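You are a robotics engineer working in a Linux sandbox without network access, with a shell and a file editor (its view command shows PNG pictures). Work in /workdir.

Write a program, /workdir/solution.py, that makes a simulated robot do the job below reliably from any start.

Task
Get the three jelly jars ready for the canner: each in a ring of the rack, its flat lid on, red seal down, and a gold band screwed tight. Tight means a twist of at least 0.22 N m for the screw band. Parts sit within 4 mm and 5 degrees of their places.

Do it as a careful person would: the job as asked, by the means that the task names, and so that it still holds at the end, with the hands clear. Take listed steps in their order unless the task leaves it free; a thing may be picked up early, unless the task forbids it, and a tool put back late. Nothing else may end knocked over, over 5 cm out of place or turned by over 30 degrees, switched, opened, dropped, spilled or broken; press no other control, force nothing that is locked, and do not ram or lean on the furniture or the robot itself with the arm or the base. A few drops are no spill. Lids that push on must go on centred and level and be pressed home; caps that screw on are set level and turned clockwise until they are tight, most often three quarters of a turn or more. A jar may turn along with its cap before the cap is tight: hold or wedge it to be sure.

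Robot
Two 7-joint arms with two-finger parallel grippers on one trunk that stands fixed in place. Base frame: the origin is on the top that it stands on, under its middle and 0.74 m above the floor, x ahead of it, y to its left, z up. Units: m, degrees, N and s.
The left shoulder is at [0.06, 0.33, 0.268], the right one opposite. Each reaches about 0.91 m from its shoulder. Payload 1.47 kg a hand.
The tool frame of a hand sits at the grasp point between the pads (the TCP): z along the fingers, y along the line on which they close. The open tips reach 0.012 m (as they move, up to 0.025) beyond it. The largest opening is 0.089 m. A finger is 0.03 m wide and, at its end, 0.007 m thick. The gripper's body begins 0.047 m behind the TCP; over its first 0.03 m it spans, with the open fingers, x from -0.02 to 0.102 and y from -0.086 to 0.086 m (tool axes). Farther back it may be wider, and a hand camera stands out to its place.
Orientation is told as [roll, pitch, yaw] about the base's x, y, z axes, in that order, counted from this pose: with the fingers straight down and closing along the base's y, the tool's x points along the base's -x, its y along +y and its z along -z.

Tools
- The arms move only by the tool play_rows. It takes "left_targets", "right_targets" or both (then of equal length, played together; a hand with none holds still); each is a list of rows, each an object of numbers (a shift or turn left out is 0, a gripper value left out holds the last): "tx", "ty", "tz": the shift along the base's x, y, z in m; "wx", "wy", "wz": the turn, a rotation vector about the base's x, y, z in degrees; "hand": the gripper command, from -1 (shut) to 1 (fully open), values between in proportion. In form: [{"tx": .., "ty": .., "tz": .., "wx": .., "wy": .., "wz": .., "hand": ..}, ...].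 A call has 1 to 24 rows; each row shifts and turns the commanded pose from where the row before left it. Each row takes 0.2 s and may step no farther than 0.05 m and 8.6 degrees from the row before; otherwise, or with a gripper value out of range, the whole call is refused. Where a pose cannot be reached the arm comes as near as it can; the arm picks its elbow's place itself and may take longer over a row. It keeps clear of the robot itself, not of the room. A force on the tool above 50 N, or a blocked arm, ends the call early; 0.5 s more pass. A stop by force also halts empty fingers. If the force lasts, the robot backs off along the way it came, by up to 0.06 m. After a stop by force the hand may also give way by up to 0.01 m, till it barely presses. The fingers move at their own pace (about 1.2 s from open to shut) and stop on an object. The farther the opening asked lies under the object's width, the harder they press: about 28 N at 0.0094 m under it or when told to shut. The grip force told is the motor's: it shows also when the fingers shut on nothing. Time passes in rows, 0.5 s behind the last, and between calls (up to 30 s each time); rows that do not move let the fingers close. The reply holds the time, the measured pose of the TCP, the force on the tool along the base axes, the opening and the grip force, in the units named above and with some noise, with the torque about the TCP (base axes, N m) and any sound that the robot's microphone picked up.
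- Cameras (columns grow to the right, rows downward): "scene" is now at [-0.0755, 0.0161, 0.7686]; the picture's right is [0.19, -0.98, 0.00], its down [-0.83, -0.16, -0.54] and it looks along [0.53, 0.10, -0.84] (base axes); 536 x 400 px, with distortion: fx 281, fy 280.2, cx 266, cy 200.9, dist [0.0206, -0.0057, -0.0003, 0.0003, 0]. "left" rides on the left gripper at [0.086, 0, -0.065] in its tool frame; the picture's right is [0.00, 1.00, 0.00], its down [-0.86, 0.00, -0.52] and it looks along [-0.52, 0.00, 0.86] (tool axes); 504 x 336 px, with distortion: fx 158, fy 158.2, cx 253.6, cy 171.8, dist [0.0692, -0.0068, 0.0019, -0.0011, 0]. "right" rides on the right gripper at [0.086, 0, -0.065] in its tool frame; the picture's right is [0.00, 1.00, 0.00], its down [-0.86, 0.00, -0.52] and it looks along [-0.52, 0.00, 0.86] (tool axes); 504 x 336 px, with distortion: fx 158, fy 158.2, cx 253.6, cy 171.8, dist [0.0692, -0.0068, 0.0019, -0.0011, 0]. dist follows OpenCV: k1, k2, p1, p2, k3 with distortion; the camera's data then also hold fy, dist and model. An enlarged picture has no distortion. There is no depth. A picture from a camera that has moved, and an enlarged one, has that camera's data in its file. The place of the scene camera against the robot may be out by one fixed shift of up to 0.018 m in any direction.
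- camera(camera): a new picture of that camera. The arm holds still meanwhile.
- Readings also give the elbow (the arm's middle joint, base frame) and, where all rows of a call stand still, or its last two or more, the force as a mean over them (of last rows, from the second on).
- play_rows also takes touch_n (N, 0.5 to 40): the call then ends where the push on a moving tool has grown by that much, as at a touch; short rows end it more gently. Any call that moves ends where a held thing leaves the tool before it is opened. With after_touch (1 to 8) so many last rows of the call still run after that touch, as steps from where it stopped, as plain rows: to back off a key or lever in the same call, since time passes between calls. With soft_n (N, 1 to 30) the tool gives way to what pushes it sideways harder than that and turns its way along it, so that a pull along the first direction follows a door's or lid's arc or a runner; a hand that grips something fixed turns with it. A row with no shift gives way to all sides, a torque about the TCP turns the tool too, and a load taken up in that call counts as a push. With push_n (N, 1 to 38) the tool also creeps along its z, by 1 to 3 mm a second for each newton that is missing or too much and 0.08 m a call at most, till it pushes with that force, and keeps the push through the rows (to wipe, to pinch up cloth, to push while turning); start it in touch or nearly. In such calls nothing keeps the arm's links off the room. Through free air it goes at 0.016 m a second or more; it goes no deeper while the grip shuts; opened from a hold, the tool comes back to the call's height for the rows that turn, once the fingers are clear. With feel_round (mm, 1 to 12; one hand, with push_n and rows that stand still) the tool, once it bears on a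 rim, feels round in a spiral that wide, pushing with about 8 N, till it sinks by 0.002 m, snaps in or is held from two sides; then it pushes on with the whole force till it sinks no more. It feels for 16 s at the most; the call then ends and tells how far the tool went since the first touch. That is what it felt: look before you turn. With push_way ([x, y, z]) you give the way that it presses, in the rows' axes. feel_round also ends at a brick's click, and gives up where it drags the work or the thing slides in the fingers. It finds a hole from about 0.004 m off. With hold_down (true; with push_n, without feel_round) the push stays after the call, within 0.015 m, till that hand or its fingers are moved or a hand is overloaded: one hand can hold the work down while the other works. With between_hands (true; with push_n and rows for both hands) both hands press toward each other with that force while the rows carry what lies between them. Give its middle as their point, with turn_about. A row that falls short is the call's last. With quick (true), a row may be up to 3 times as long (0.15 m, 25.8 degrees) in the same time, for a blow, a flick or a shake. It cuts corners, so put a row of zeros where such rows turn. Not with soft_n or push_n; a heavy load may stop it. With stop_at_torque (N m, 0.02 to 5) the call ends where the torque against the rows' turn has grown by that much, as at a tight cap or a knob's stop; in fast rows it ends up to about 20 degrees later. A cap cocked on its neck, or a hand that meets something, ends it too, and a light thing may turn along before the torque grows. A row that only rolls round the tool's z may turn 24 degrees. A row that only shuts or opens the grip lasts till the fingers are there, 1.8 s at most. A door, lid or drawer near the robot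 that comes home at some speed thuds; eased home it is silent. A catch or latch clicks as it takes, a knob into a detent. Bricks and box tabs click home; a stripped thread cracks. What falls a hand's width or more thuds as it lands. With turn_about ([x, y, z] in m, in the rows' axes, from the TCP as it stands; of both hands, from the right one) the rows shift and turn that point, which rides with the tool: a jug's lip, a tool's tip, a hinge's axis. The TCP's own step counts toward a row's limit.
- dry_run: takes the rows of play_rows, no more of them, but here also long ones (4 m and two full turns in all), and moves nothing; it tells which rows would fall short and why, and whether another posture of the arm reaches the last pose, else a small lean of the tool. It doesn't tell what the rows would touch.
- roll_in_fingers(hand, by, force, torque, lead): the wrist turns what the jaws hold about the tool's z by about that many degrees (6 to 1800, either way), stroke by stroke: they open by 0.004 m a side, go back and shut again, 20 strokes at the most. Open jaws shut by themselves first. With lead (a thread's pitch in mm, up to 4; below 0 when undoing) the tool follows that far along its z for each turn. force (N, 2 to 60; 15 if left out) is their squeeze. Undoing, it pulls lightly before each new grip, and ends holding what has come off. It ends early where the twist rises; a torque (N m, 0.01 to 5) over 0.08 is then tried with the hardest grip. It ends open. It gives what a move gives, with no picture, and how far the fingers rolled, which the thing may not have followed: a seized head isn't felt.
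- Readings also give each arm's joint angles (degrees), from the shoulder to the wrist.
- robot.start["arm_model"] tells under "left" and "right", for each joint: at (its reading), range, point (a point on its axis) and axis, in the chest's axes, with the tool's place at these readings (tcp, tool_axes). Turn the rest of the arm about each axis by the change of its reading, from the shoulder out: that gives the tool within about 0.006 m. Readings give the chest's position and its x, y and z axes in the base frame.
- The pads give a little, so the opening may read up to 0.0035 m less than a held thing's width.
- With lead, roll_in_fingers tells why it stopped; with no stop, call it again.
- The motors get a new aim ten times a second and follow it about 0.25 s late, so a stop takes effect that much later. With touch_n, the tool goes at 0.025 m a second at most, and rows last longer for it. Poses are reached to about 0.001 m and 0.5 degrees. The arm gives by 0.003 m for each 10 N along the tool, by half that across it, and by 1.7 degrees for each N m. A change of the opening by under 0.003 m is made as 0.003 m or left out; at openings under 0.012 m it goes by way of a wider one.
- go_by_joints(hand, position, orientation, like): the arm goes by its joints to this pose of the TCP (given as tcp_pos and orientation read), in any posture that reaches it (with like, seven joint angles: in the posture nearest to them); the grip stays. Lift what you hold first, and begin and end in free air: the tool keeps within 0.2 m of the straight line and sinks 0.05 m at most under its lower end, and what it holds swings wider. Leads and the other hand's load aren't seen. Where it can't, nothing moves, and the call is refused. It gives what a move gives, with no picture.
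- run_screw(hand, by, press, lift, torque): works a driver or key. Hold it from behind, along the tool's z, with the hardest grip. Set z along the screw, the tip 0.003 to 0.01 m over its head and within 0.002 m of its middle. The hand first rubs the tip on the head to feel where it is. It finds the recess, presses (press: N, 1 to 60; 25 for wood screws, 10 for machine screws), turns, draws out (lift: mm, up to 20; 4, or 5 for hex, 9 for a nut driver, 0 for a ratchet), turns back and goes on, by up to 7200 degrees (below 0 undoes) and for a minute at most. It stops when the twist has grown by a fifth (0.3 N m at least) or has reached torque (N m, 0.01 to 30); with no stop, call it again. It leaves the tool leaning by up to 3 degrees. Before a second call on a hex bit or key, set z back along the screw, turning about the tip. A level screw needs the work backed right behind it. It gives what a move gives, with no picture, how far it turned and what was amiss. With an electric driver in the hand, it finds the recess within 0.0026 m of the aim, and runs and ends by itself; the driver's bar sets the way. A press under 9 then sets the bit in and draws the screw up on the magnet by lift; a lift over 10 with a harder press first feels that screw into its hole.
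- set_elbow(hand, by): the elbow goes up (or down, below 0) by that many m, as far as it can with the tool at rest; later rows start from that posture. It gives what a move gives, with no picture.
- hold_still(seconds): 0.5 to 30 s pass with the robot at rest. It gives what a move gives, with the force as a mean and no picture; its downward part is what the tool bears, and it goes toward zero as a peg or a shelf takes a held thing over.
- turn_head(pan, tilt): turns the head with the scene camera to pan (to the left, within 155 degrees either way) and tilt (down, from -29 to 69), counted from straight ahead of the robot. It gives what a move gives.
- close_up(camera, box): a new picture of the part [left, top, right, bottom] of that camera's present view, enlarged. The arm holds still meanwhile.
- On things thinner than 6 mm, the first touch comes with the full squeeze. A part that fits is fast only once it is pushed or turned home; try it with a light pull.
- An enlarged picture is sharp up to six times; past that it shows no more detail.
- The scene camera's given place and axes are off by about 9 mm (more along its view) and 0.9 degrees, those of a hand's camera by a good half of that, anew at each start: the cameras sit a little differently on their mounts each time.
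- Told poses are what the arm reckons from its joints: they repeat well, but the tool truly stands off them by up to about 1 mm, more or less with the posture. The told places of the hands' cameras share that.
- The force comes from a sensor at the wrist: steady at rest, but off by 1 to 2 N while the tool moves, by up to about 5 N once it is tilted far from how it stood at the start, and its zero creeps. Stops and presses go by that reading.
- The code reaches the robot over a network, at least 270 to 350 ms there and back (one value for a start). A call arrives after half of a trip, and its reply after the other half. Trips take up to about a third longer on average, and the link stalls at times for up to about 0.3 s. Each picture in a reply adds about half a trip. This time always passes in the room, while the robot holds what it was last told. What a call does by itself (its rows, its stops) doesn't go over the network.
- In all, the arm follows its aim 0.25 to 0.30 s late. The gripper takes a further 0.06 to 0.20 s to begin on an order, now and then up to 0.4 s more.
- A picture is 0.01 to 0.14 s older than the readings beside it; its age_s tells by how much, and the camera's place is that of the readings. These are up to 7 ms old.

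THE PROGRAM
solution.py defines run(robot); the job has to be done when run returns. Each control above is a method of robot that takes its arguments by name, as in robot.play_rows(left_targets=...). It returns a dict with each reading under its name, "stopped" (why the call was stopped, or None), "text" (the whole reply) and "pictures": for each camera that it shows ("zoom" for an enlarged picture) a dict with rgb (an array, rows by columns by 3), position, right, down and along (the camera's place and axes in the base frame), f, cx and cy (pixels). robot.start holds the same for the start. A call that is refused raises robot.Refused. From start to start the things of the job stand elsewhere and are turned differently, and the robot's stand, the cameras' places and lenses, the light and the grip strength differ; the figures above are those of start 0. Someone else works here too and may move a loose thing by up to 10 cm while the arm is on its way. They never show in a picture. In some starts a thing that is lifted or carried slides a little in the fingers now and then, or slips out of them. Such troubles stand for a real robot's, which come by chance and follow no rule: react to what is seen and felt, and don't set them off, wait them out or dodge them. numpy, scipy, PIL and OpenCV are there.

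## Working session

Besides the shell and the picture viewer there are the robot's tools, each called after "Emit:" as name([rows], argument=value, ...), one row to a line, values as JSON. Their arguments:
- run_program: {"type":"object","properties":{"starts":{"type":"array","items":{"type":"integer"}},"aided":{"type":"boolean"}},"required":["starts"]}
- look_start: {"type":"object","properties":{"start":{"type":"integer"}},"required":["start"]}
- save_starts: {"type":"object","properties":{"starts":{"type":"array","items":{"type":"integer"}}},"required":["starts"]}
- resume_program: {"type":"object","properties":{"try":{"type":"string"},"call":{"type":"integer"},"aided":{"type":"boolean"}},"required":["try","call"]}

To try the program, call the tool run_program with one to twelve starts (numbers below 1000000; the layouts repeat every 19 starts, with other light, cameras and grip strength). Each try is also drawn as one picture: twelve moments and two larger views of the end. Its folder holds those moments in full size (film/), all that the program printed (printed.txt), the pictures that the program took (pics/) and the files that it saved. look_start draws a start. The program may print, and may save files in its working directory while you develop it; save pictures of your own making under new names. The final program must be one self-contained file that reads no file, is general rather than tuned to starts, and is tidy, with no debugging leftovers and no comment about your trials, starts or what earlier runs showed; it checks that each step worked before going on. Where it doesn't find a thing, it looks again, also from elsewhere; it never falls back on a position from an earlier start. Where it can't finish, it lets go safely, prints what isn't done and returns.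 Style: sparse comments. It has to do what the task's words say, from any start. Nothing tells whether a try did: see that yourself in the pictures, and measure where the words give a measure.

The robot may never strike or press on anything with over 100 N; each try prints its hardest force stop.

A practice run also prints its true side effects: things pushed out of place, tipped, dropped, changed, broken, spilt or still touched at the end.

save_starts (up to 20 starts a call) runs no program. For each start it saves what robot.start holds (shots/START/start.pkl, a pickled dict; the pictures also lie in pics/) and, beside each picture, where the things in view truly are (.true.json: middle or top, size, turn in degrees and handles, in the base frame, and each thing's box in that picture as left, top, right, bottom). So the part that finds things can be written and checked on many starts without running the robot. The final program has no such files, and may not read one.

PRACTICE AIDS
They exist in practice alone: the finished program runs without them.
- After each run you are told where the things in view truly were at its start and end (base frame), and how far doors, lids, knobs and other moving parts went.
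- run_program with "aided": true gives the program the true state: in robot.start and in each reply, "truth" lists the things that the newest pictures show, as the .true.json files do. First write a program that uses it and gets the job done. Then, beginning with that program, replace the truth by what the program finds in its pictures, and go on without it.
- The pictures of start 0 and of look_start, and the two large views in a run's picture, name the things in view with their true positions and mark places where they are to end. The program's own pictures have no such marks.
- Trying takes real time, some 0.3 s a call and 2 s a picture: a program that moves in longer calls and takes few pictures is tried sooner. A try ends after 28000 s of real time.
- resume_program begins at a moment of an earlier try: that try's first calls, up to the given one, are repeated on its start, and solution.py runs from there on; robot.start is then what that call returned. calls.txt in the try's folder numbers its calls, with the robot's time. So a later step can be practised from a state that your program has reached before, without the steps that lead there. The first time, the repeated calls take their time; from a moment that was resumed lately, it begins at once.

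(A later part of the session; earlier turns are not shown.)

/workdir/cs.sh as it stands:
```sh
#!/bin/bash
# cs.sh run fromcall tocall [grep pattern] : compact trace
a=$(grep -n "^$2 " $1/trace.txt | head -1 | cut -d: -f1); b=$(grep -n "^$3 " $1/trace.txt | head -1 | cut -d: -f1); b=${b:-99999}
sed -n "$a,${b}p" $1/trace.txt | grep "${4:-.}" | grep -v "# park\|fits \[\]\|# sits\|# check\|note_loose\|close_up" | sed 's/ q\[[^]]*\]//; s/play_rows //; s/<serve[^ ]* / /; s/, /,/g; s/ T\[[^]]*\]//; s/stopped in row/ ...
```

View /workdir/runs/041_start45/film.png

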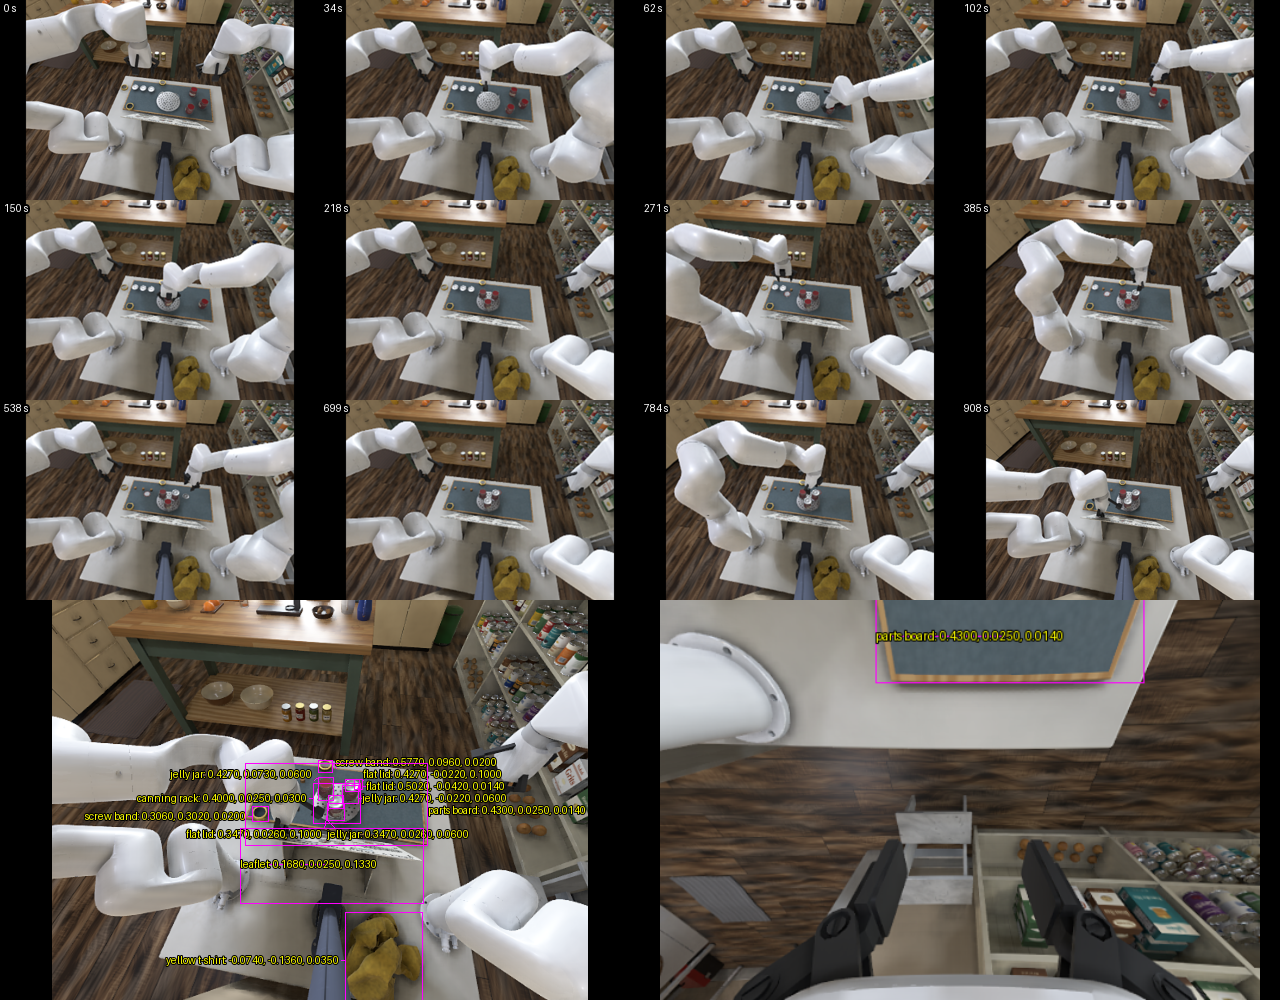

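```bash
cd /workdir; ./cs.sh runs/041_start49 151 999 "TROUBLE\|take\|# fetch\|stopped\|STOP.*held\|STEP\|next_pair\|# inspect.*None" 150 | grep -v "# serve" | head -60; echo; ./cs.sh runs/041_start48 169 215 "next_pair\|TROUBLE\|fits \[<lid\|lid \[" | head -14
```

```text
   # deliver TROUBLE x
   # STEP at call 151 [('jar',False),('jar',False),('jar',False)]
   # next_pair lid -> [seat0 <lid [520.9,208.3,12.8] lean[19.0,0.0] m0.66>]
   # fetch TROUBLE there is no room for the hand round a lid
   # STEP at call 163 [('jar',False),('jar',False),('jar',False)]
   # next_pair lid -> [seat0 <lid [484.5,244.0,28.0] lean[0.0,0.0] m0.95>]
180 grip<take<fetch {} t356.7 l [0.484,0.2437,0.0498] [-0.4,0.2,75.2] F[-0.2,-0.4,0.7] w0.0459 g0.0  
   # fetch TROUBLE the fingers missed a lid
   # STEP at call 182 [('jar',False),('jar',False),('jar',False)]
   # next_pair lid -> [seat0 <lid [481.1,222.0,12.8] lean[19.0,0.0] m0.85>]
200 grip<take<fetch {} t397.3 l [0.475,0.2186,0.0388] [0.2,0.4,74.9] F[-0.4,-0.1,0.7] w0.0525 g16.2  
   # fetch left -> <lid [475.0,219.8,21.0] lean[22.7,-8.0] m0.93>
203 move<lower<set_down {'touch_n': 2} t404.4 l [0.4103,0.2302,0.0372] [-0.1,-0.1,55.0] F[-0.4,-0.6,0.5] w0.0525 g16.5 STOP 14 (left hand): force
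213 grip<take<fetch {} t428.1 l [0.4133,0.2315,0.0348] [-0.1,0.2,-130.0] F[-1.4,0.1,4.6] w0.0521 g16.6  
   # fetch left -> <lid [412.9,231.4,12.6] lean[0.1,-0.1] m0.90>
214 move<reach<travel<carry {} t432.7 l [0.4226,0.0391,0.1332] [0.0,-0.2,149.6] F[-0.2,-0.6,0.3] w0.0439 g0.0 STOP 18 (left hand): the held thing left
   # deliver TROUBLE the left arm was stopped: STOP 18 (left hand): the held thing left the tool
   # STEP at call 216 [('jar',False),('jar',False),('jar',False)]
   # next_pair lid -> [seat0 <lid [486.5,310.5,28.0] lean[0.0,0.0] m0.98>]
233 grip<take<fetch {} t470.8 l [0.4854,0.3113,0.0495] [0.1,0.0,135.1] F[-0.3,-0.4,0.6] w0.0528 g16.7  
   # fetch left -> <lid [484.9,311.1,28.1] lean[-0.2,0.4] m0.88>
238 move<lower<deliver {'touch_n': 2} t482.3 l [0.427,-0.0196,0.1206] [0.2,-0.3,125.0] F[-0.9,-1.3,1.0] w0.0521 g14.9 STOP 7 (left hand): force
   # STEP at call 245 [('lid',False),('jar',False),('jar',False)]
   # next_pair lid -> [seat2 <lid [517.9,201.8,12.8] lean[-19.0,0.0] m0.86>]
264 move<fetch {'touch_n': 4} t538.6 l [0.5225,0.1977,0.0367] [0.0,19.9,160.0] F[-0.2,-0.5,1.2] w0.062 g0.1 STOP 5 (left hand): force
266 grip<take<fetch {} t543.2 l [0.5229,0.1966,0.0413] [0.6,19.9,160.0] F[-1.0,-0.4,5.1] w0.0416 g2.4 STOP 1 (left hand): the held thing left the tool
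   # fetch TROUBLE the fingers missed a lid
   # STEP at call 268 [('lid',False),('jar',False),('jar',False)]
   # next_pair lid -> [seat2 <lid [517.9,199.8,12.8] lean[-19.0,0.0] m0.85>]
287 grip<take<fetch {} t587.8 l [0.5257,0.1998,0.0383] [0.0,20.0,-175.0] F[-0.2,0.1,2.9] w0.0521 g16.1  
   # fetch left -> <lid^ [517.6,199.0,11.5] lean[-0.5,-0.4] m0.88>
289 go_by_joints swing<turn_over  t592.5 l [0.4647,0.1427,0.2348] [18.2,8.8,-170.0] F[0.4,-0.5,0.1] w0.0449 g0.1 stopped (left hand): the held thing l
   # turn_over TROUBLE the left arm was stopped: stopped (left hand): the held thing left the tool
   # STEP at call 290 [('lid',False),('jar',False),('jar',False)]
   # next_pair lid -> [seat2 <lid [395.2,180.6,15.5] lean[-12.5,21.7] m0.98>]
307 grip<take<fetch {} t628.9 l [0.3908,0.1808,0.0404] [0.1,0.3,30.2] F[0.0,-0.4,0.4] w0.0525 g16.5  
   # fetch left -> <lid [389.1,180.0,23.1] lean[-14.8,23.3] m0.81>
310 move<lower<set_down {'touch_n': 2} t635.8 l [0.4097,0.2296,0.0394] [-0.1,-0.3,49.8] F[-0.3,-0.4,0.6] w0.0525 g16.8 STOP 14 (left hand): force
320 grip<take<fetch {} t656.2 l [0.4089,0.2278,0.0347] [0.0,0.0,59.9] F[-1.7,0.1,5.8] w0.0525 g15.7  
   # fetch left -> <lid [408.1,227.9,12.6] lean[-0.3,-0.0] m0.95>
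   # deliver TROUBLE x
   # STEP at call 327 [('lid',False),('jar',False),('jar',False)]
   # next_pair lid -> [seat2 <lid [401.2,154.6,12.8] lean[0.0,19.0] m0.80>]
342 grip<take<fetch {} t701.6 l [0.3853,0.1516,0.0401] [0.1,0.0,175.1] F[-0.9,-0.3,3.3] w0.0521 g16.0  
   # fetch left -> <lid [394.7,151.4,21.9] lean[3.5,25.6] m0.92>
346 move<lower<set_down {'touch_n': 2} t710.9 l [0.4102,0.2303,0.0395] [0.1,-0.3,-130.2] F[-0.1,-0.3,0.6] w0.0515 g15.2 STOP 14 (left hand): force
357 grip<take<fetch {} t735.0 l [0.4168,0.2387,0.0345] [0.0,0.1,140.1] F[-1.4,-0.3,4.2] w0.0525 g16.5  
   # fetch left -> <lid [416.1,238.5,12.4] lean[-0.4,0.2] m0.90>
362 move<lower<deliver {'touch_n': 2} t746.4 l [0.3457,0.0247,0.1205] [-0.3,0.3,169.8] F[-0.2,-0.3,1.1] w0.0525 g16.0 STOP 8 (left hand): force
   # STEP at call 369 [('lid',False),('jar',False),('lid',False)]
   # next_pair lid -> [seat1 None]
413 grip<take<fetch {} t854.0 l [0.4231,0.0729,0.125] [0.7,0.0,-130.4] F[-1.7,-0.3,8.3] w0.0432 g4.5  
   # fetch TROUBLE the fingers missed a lid
   # STEP at call 415 [('lid',False),('jar',False),('lid',False)]
   # next_pair lid -> [seat1 None]
461 grip<take<fetch {} t957.8 l [0.4221,0.0738,0.118] [0.3,0.1,175.3] F[-1.2,-3.2,1.4] w0.0525 g16.8  
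   # fetch left -> <lid [422.3,73.8,99.5] lean[3.4,6.3] m0.87>
465 move<lower<set_down {'touch_n': 2} t970.3 l [0.5304,0.1097,0.0348] [-0.4,0.1,170.0] F[-0.3,-0.3,1.1] w0.0525 g16.6 STOP 11 (left hand): force
475 grip<take<fetch {} t992.1 l [0.5312,0.1104,0.0348] [0.0,0.0,-115.0] F[-0.5,-0.5,3.4] w0.0515 g16.2  
   # fetch left -> <lid [530.8,110.8,12.6] lean[0.3,-0.1] m0.89>

   # deliver TROUBLE x
   # serve TROUBLE x
   # next_pair lid -> [seat2 <lid [415.5,182.0,28.0] lean[0.0,0.0] m0.99>]
        lid [0.425,0.185,0.014] y97.0 t0
   # fits [<lid [425.2,185.1,12.8] lean[-0.3,0.3] m0.94>]
   # fetch TROUBLE a lid is no longer where it was seen
   # serve TROUBLE a lid is no longer where it was seen
   # next_pair lid -> [seat2 <lid [421.5,254.0,28.0] lean[0.0,0.0] m0.99>]
        lid [0.431,0.259,0.014] y97.0 t0
   # fits [<lid [430.4,259.1,12.6] lean[0.2,-0.7] m0.93>]
        lid [0.431,0.259,0.014] y97.0 t0
   # fits [<lid [430.7,259.2,11.7] lean[0.3,-0.1] m0.91>]
        lid [0.431,0.259,0.014] y97.0 t0
        lid [0.431,0.259,0.014] y96.0 t0
```

```bash
cd /workdir; n=$(grep -n "fetch TROUBLE a lid is no longer" runs/041_start48/trace.txt | head -1 | cut -d: -f1); sed -n "$((n-12)),${n}p" runs/041_start48/trace.txt | sed 's/ q\[[^]]*\]//' | cut -c1-170; n=$(grep -n "check TROUBLE the top" runs/041_start49/trace.txt | head -1 | cut -d: -f1); sed -n "$((n-12)),${n}p" runs/041_start49/trace.txt | sed 's/ q\[[^]]*\]//' | cut -c1-170; cat show.py
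```

```text
177 play_rows move<reach<swing<fetch {} t331.3 l [0.3465, 0.0263, 0.1901] [0.1, -0.2, -120.1] F[0.1, 0.1, 0.1] T[-0.02, 0.01, 0.01] w0.0748 g0.1  
        jar [0.347, 0.026, 0.06] y-144.0 t0
178 go_by_joints swing<fetch<serve<step  t333.4 l [0.4159, 0.1821, 0.1899] [-0.2, -0.1, -150.1] F[-0.1, -0.1, 0.4] T[0.02, -0.01, 0.01] w0.0748 g0.1  
        lid [0.425, 0.185, 0.014] y97.0 t0
179 play_rows move<reach<hover<fetch {'touch_n': 8} t335.9 l [0.4149, 0.1818, 0.1599] [0.3, 0.2, -150.1] F[-0.1, 0.1, 0.4] T[-0.02, -0.02, 0.0] w0.0619 g0.0  
        lid [0.425, 0.185, 0.014] y97.0 t0
180 close_up look<fetch<serve<step 
   # fits [<lid [425.2, 185.1, 12.8] lean[-0.3, 0.3] m0.94>]
   # pose_for left -> <pose [425.3, 185.1, 33.8] yaw210 lean[0.0, 0.0]>
181 play_rows move<reach<hover<fetch {'touch_n': 8} t343.4 l [0.4259, 0.1852, 0.057] [-0.1, -0.1, -150.0] F[-0.1, -0.1, 0.3] T[0.03, -0.01, 0.01] w0.0619 g0.0  
182 close_up look<fetch<serve<step 
   # fits []
   # fetch TROUBLE a lid is no longer where it was seen
552 play_rows grip<let_go<deliver<serve {} t1164.9 l [0.4268, 0.073, 0.12] [0.1, -0.1, -129.8] F[0.4, -0.8, 0.3] T[0.13, 0.09, -0.02] w0.0683 g0.1  
        lid [0.427, 0.072, 0.1] y88.0 t0 | jar [0.426, 0.072, 0.06] y101.0 t0
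553 play_rows move<reach<let_go<deliver {} t1166.6 l [0.427, 0.0731, 0.1601] [0.1, -0.1, -129.8] F[0.4, -0.9, 0.4] T[0.14, 0.09, -0.03] w0.0683 g0.0  
        lid [0.427, 0.072, 0.1] y88.0 t0 | jar [0.426, 0.072, 0.06] y101.0 t0
   # deliver left lid -> None
554 play_rows move<reach<swing<inspect {} t1168.1 l [0.4266, 0.0731, 0.1899] [0.1, -0.1, -129.8] F[0.6, -0.8, 0.5] T[0.14, 0.11, -0.02] w0.0683 g0.0  
        lid [0.427, 0.072, 0.1] y88.0 t0 | jar [0.426, 0.072, 0.06] y101.0 t0
555 go_by_joints swing<inspect<check<serve  t1169.7 l [0.3914, 0.0104, 0.1903] [0.0, -0.1, -119.8] F[0.5, -0.7, 0.6] T[0.11, 0.09, -0.02] w0.0683 g0.0  
556 close_up look<inspect<check<serve 
   # fits []
   # fits []
   # inspect left seat1 -> None
   # check TROUBLE the top of a jar cannot be made out
import sys
from vis import *
r=sys.argv[1]; D=load(r); ims=[];lab=[]
a=[int(x) for x in sys.argv[2:]]
for e in D:
    if (a[0]<=e['n']<=a[1] if len(a)==2 else e['n'] in a): ims.append(pic(e)['rgb']); lab.append(f"{e['n']} {e['tag']}")
sheet(ims,cols=min(4,len(ims)),scale=0.9 if len(ims)>3 else 1.25,labels=lab)
```

```bash
cd /workdir; ls; wc -l src/*.py; cat build.sh; cat src/a_core.py
```

```text
body.py
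build.sh
cal0.pkl
cal0.py
cams.pkl
cs.sh
data.py
events.py
ft.sh
keep.py
kin.py
lids.py
mlib.py
mont.py
old_scan.py
pics
plan.py
rackmove.py
resume.py
runs
shots
show.py
solution.py
src
src_bak1
src_bak2
src_bak3
src_bak4
start0
t.py
t1.py
t2.py
t3.py
t4.py
t5.py
tr.sh
vis.py
   329 src/a_core.py
   212 src/b_parts.py
   118 src/b_rack.py
    42 src/b_toppled.py
   621 src/d_job.py
    24 src/t_cap.py
    11 src/t_trem.py
   217 src/x_aid.py
     1 src/y_res.py
     1 src/y_stop.py
   105 src/z_dbg.py
    41 src/z_drop.py
    32 src/z_drop2.py
    26 src/z_exp.py
    27 src/z_flip.py
    37 src/z_stats.py
     8 src/z_stop.py
    27 src/z_undo.py
  1879 total
#!/bin/bash
cd /workdir/src; out=/workdir/solution.py; : > $out
for f in "$@"; do cat $f >> $out; printf '\n\n' >> $out; done
python3 - <<'P'
s=open('/workdir/solution.py').read().rstrip()+'\n'; open('/workdir/solution.py','w').write(s); compile(s,'s','exec')
P
"""Get three jelly jars ready for the canner: into the rack, flat lids on, bands screwed tight."""
from contextlib import suppress
from dataclasses import dataclass, field, replace
from functools import cached_property
from itertools import chain, islice, product

import cv2
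import numpy as np
from numpy.linalg import norm
from scipy.optimize import least_squares
from scipy.spatial import cKDTree
from scipy.spatial.transform import Rotation

# Dimensions in m. Heights count from the top that the robot stands on.
BOARD_TOP, PLATE_TOP, PEG_TOP, WIRE_TOP = 0.012, 0.020, 0.028, 0.048
PLATE_RADIUS, SEAT_OFFSET, WIRE_RADIUS = 0.091, 0.053, 0.0321
JAR_TOP = PLATE_TOP + 0.080
OPEN = 0.0888
WORK_AREA = (0.23, -0.45), (0.66, 0.50)

UP = np.array([0.0, 0.0, 1.0])
FINGERS_DOWN = np.diag([-1.0, 1.0, -1.0])


class Trouble(Exception):
    """A step did not work out."""


def turn(vector):
    return Rotation.from_rotvec(vector, degrees=True).as_matrix()


def heading(degrees):
    return np.array([np.cos(np.radians(degrees)), np.sin(np.radians(degrees)), 0.0])


def bearing(vector):
    return np.degrees(np.arctan2(vector[1], vector[0]))


def wrap(angle, period=360):
    return (angle + period / 2) % period - period / 2


def at_height(point, z):
    return np.array([point[0], point[1], z])


def apart(a, b):
    return norm(np.subtract(a[:2], b[:2]))


def lean_to(axis):
    """The rotation vector that tips the vertical onto an axis."""
    normal = np.cross(UP, axis)
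    return normal * np.degrees(np.arctan2(norm(normal), axis[2])) / max(norm(normal), 1e-12)


def tip_reach(opening):
    return np.interp(opening, [0.045, 0.058, 0.070, OPEN], [0.0233, 0.0212, 0.0184, 0.012])


@dataclass
class Pose:
    """A pose of the tool. The yaw is not wrapped, so it also tells how far the wrist is wound."""
    p: np.ndarray
    yaw: float
    lean: np.ndarray = field(default_factory=lambda: np.zeros(3))

    @property
    def axes(self):
        return turn(self.lean) @ turn(self.yaw * UP) @ FINGERS_DOWN

    def shifted(self, shift):
        return Pose(self.p + shift, self.yaw, self.lean)

    def raised_to(self, z):
        return Pose(at_height(self.p, max(z, self.p[2])), self.yaw, self.lean)

    @staticmethod
    def of(place, rotation, yaw_like):
        lean = lean_to(rotation[:, 2])
        return Pose(place, yaw_like + wrap(bearing((turn(-lean) @ rotation)[:, 0]) - yaw_like), lean)

    def turned(self, angle, about):
        spin = turn(angle * UP)
        return Pose(about + spin @ (self.p - about), self.yaw + angle, spin @ self.lean)

    def tipped(self, tip, about):
        return Pose.of(about + turn(tip) @ (self.p - about), turn(tip) @ self.axes @ FINGERS_DOWN, self.yaw)

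    def towards(self, other, share):
        return Pose(*(a + (b - a) * share for a, b in
                      ((self.p, other.p), (self.yaw, other.yaw), (self.lean, other.lean))))


def pick(image, pixels):
    pixels = pixels.astype(np.float32)
    return cv2.remap(image, pixels[..., 0], pixels[..., 1], cv2.INTER_LINEAR, borderMode=cv2.BORDER_REPLICATE)


def plane_grid(low, high, z, step):
    x, y = np.meshgrid(np.arange(low[0], high[0], step), np.arange(low[1], high[1], step), indexing='ij')
    return np.stack([x, y, np.full_like(x, z)], axis=-1)


def edge_directions(image, blur):
    """Vectors at twice the angle of the local slope, of length 1 on clear edges."""
    image = cv2.GaussianBlur(image, (0, 0), blur)
    slope = (cv2.Sobel(image, -1, 1, 0) + 1j * cv2.Sobel(image, -1, 0, 1)) / 8
    doubled = (slope ** 2).sum(-1) / ((abs(slope) ** 2).sum(-1) + 0.025 ** 2)
    doubled[[0, -1]], doubled[:, [0, -1]] = 0, 0
    return np.dstack([doubled.real, doubled.imag]).astype(np.float32)


class View:
    """A picture with its camera model, trimmed for the error of the camera's mount and for its colour cast."""

    def __init__(self, picture, error=np.zeros(6), cast=1.0):
        self.picture, self.cast = picture, cast
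        self.size = np.array(picture['rgb'].shape[1::-1])
        axes = np.array([picture['right'], picture['down'], picture['along']])
        self.position = picture['position'] + axes.T @ error[:3]
        self.axes = Rotation.from_rotvec(error[3:]).as_matrix() @ axes
        self.focal = np.array([picture['f'], picture.get('fy', picture['f'])])
        self.middle = np.array([picture['cx'], picture['cy']])

    def project(self, points):
        local = (points - self.position) @ self.axes.T
        flat = local[..., :2] / np.maximum(local[..., 2:], 1e-3)
        if 'dist' in self.picture:
            k1, k2 = self.picture['dist'][:2]
            square = np.minimum((flat ** 2).sum(-1, keepdims=True), 4)
            flat = flat * (1 + k1 * square + k2 * square ** 2)
        return flat * self.focal + self.middle

    def on_plane(self, pixels, z):
        rays = np.c_[(pixels - self.middle) / self.focal, np.ones(len(pixels))] @ self.axes
        return self.position + rays * (z - self.position[2]) / rays[:, 2:]

    def off_sight(self, seen, point):
        """How far a point lies from the line of sight through another."""
        return norm(np.cross(point - self.position, seen - self.position)) / norm(seen - self.position)

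    def sample(self, points):
        return pick(self.rgb, self.project(points))

    @cached_property
    def rgb(self):
        return np.minimum(self.picture['rgb'] / self.cast, 255).astype(np.float32)

    @cached_property
    def logarithm(self):
        return cv2.GaussianBlur(np.log(self.rgb + 30), (0, 0), 0.6)

    @cached_property
    def edges(self):
        return edge_directions(self.logarithm, blur=1.2)

    def shows(self, points):
        pixels = self.project(points)
        return np.all((pixels > 1) & (pixels < self.size - 2), axis=-1)

    def box_round(self, centre, radius):
        cone = np.array([np.cos(t) * self.axes[0] + np.sin(t) * self.axes[1] for t in np.arange(0, 6.3, 0.4)])
        sight = (centre - self.position) / norm(centre - self.position)
        cone -= np.outer(cone @ sight, sight)
        pixels = self.project(centre + radius * cone / norm(cone, axis=1, keepdims=True))
        low = np.clip(pixels.min(0), 0, self.size - 20)
        return [int(v) for v in (*low, *np.clip(pixels.max(0), low + 20, self.size))]


class Arm:
    """One arm with its gripper and its camera."""

    def __init__(self, robot, name):
        self.robot, self.name = robot, name
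        self.side = 1 if name == 'left' else -1
        self.yaw_range = sorted((25 * self.side, 285 * self.side))
        self.model = {key: np.array(value) for key, value in robot.start['arm_model'][name].items()}
        self.chest = np.array(robot.start['chest position'])
        self.read(robot.start)
        self.wide = robot.start['pictures'][name]
        view, axes = View(self.wide), self.pose.axes
        self.camera_place = axes.T @ (view.position - self.pose.p)
        self.camera_axes = view.axes @ axes
        self.trim = ()
        self.carrying = None

    def read(self, reply):
        def get(key):
            return np.array(reply[f'{self.name}_{key}'])
        rotation = Rotation.from_euler('xyz', get('orientation'), degrees=True).as_matrix()
        self.pose = Pose.of(get('tcp_pos'), rotation, self.side * (get('joint angles')[[4, 6]].sum() + 155))
        self.force, self.torque = get('force'), get('wrist_torque')
        self.width = float(get('grip_width'))
        self.pinching = get('gripper_force') > 8 and self.width > 0.03
        self.stopped = reply['stopped']

    def rows(self, path, step, twist):
        rows, last = [], self.pose
        for goal in path:
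            first = last
            angle = abs(goal.yaw - first.yaw) + norm(goal.lean - first.lean)
            count = max(1, int(np.ceil(max(norm(goal.p - first.p) / step, angle / twist))))
            for k in range(1, count + 1):
                pose = first.towards(goal, k / count)
                spin = Rotation.from_matrix(pose.axes @ last.axes.T).as_rotvec(degrees=True)
                rows.append(dict(zip(('tx', 'ty', 'tz', 'wx', 'wy', 'wz'), map(float, np.r_[pose.p - last.p, spin]))))
                last = pose
            rows.append({'tx': 0.0})
        return rows + [{'tx': 0.0}]

    def move(self, *path, step=0.04, twist=8.0, opening=None, **guards):
        """Goes through the poses; tells whether it got to the end without a stop."""
        rows = self.rows(path, step, twist)
        if opening is not None:
            rows[0]['hand'] = 2 * opening / OPEN - 1
        for k in range(0, len(rows), 24):
            self.read(self.robot.play_rows(**{f'{self.name}_targets': rows[k:k + 24]}, **guards))
            if self.stopped:
                return False
        return True

    def reach(self, *path, within=0.001, **options):
        """Goes through free air and settles at the last pose."""
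        goal = path[-1]
        for _ in range(3):
            if not self.move(*path, **options):
                raise Trouble(f'the {self.name} arm was stopped: {self.stopped}')
            miss = norm(goal.p - self.pose.p)
            skew = abs(goal.yaw - self.pose.yaw) / 3 + norm(goal.lean - self.pose.lean)
            if miss < within and skew < 600 * within:
                return
            path = [goal]
        if miss > max(within, 0.003) or skew > 3:
            raise Trouble(f'the {self.name} arm cannot reach {goal.p.round(3)}')

    def travel(self, goal, over, **options):
        """Goes up to a height, across and down."""
        path = [self.pose.raised_to(over), goal.raised_to(over), goal]
        self.reach(*path[int(self.pose.p[2] >= over):2 + int(goal.p[2] < over)], **options)

    def tool_at(self, angles):
        place, axes = np.zeros(3), np.eye(3)
        spins = turn(self.model['axis'] * (angles - self.model['at'])[:, None])
        for point, spin in zip(self.model['point'], spins):
            place, axes = place + axes @ (point - spin @ point), axes @ spin
        return self.chest + place + axes @ self.model['tcp'], axes @ self.model['tool_axes'].T

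    def posture(self, pose):
        """Joint angles with the elbow up and the shoulder's bulge turned away from the leaflet, or None."""
        wrist = pose.p - 0.25 * pose.axes[:, 2] - self.chest - self.model['point'][0]
        shoulder = max(45, 12 - self.side * bearing(wrist))

        def miss(angles):
            place, axes = self.tool_at(angles)
            skew = Rotation.from_matrix(axes @ pose.axes.T).as_rotvec()
            return np.r_[100 * (place - pose.p), 20 * skew, 0.01 * (angles[0] - shoulder)]

        low, high = self.model['range'].T + [[3], [-3]]
        high[1], low[3], low[5] = 46, 70, 5
        roll = 1.5 * norm(pose.lean) * (abs(pose.yaw) > 180)
        first = [shoulder, 0, -10, 130, roll, 55, self.side * pose.yaw - 145 - roll]
        fit = least_squares(miss, np.clip(first, low + 1, high - 1), bounds=(low, high), x_scale=30, max_nfev=60)
        return fit.x if norm(fit.fun[:6]) < 0.05 else None

    def can_take(self, pose):
        way_in = pose.shifted(-0.06 * pose.axes[:, 2]).raised_to(0.19)
        return self.posture(pose) is not None and self.posture(way_in) is not None

    def swing(self, goal, over=0.19):
        """Takes the empty hand to a pose by the joints, above a height, which also undoes any drift of the elbow."""
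        posture = self.posture(goal.raised_to(over))
        if posture is None:
            raise Trouble(f'the {self.name} arm cannot reach {goal.p.round(3)}')
        if self.pose.p[2] < over - 0.005:
            self.reach(self.pose.raised_to(over), within=0.005)
        angles = Rotation.from_matrix(goal.axes @ FINGERS_DOWN).as_euler('xyz', degrees=True)
        try:
            self.read(self.robot.go_by_joints(hand=self.name, position=goal.raised_to(over).p.tolist(),
                                              orientation=angles.tolist(), like=posture.tolist()))
        except self.robot.Refused:
            self.travel(goal.raised_to(over), over, within=0.005)
        if self.stopped:
            raise Trouble(f'the {self.name} arm was stopped: {self.stopped}')

    def close_in(self, pose, opening):
        """Brings the open fingers round something, along the tool's own axis."""
        self.swing(pose.shifted(-0.06 * pose.axes[:, 2]))
        self.reach(pose.shifted(-0.055 * pose.axes[:, 2]), step=0.02, opening=opening)
        if not self.move(pose, step=0.01, touch_n=4) and norm(self.pose.p - pose.p) > 0.003:
            raise Trouble(f'the {self.name} fingers met something on their way in')

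    def grip(self, opening):
        self.read(self.robot.play_rows(**{f'{self.name}_targets': [{'hand': 2 * opening / OPEN - 1}]}))

    def holds(self, kind):
        return self.pinching and -0.003 < self.width - 2 * kind.radius < 0.002

    def take(self, kind):
        self.grip(kind.squeeze)
        if not self.holds(kind):
            raise Trouble(f'the fingers missed a {kind.name}')
        self.carrying = kind

    def back_off(self):
        """Lets go and draws back along the tool. Fingers that shut on nothing may be inside a jar: they stay shut."""
        if self.width > 0.03 and (self.pinching or self.width < 0.066):
            self.grip(0.074 if self.width < 0.066 else OPEN)
        self.carrying = None
        way = -self.pose.axes[:, 2]
        if self.pose.p[2] < 0.15 or way[2] < 0.9:
            self.move(self.pose.shifted(way * (0.06 if way[2] < 0.9 else 0.16 - self.pose.p[2])), step=0.02)
        if self.width <= 0.03:
            self.grip(0.074)

    def look(self, centre, radius):
        """An enlarged picture of what lies round a point."""
        axes = self.pose.axes
        right, down, along = self.camera_axes @ axes.T
        now = dict(self.wide, position=self.pose.p + axes @ self.camera_place, right=right, down=down, along=along)
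        box = View(now, *self.trim).box_round(centre, radius)
        return View(self.robot.close_up(camera=self.name, box=box)['pictures']['zoom'], *self.trim)

    def camera_over(self, point, z, yaw):
        """The upright pose at a height that puts the camera over a point."""
        offset = Pose(np.zeros(3), yaw).axes @ self.camera_place
        return Pose(at_height(point - offset, z), yaw)
```

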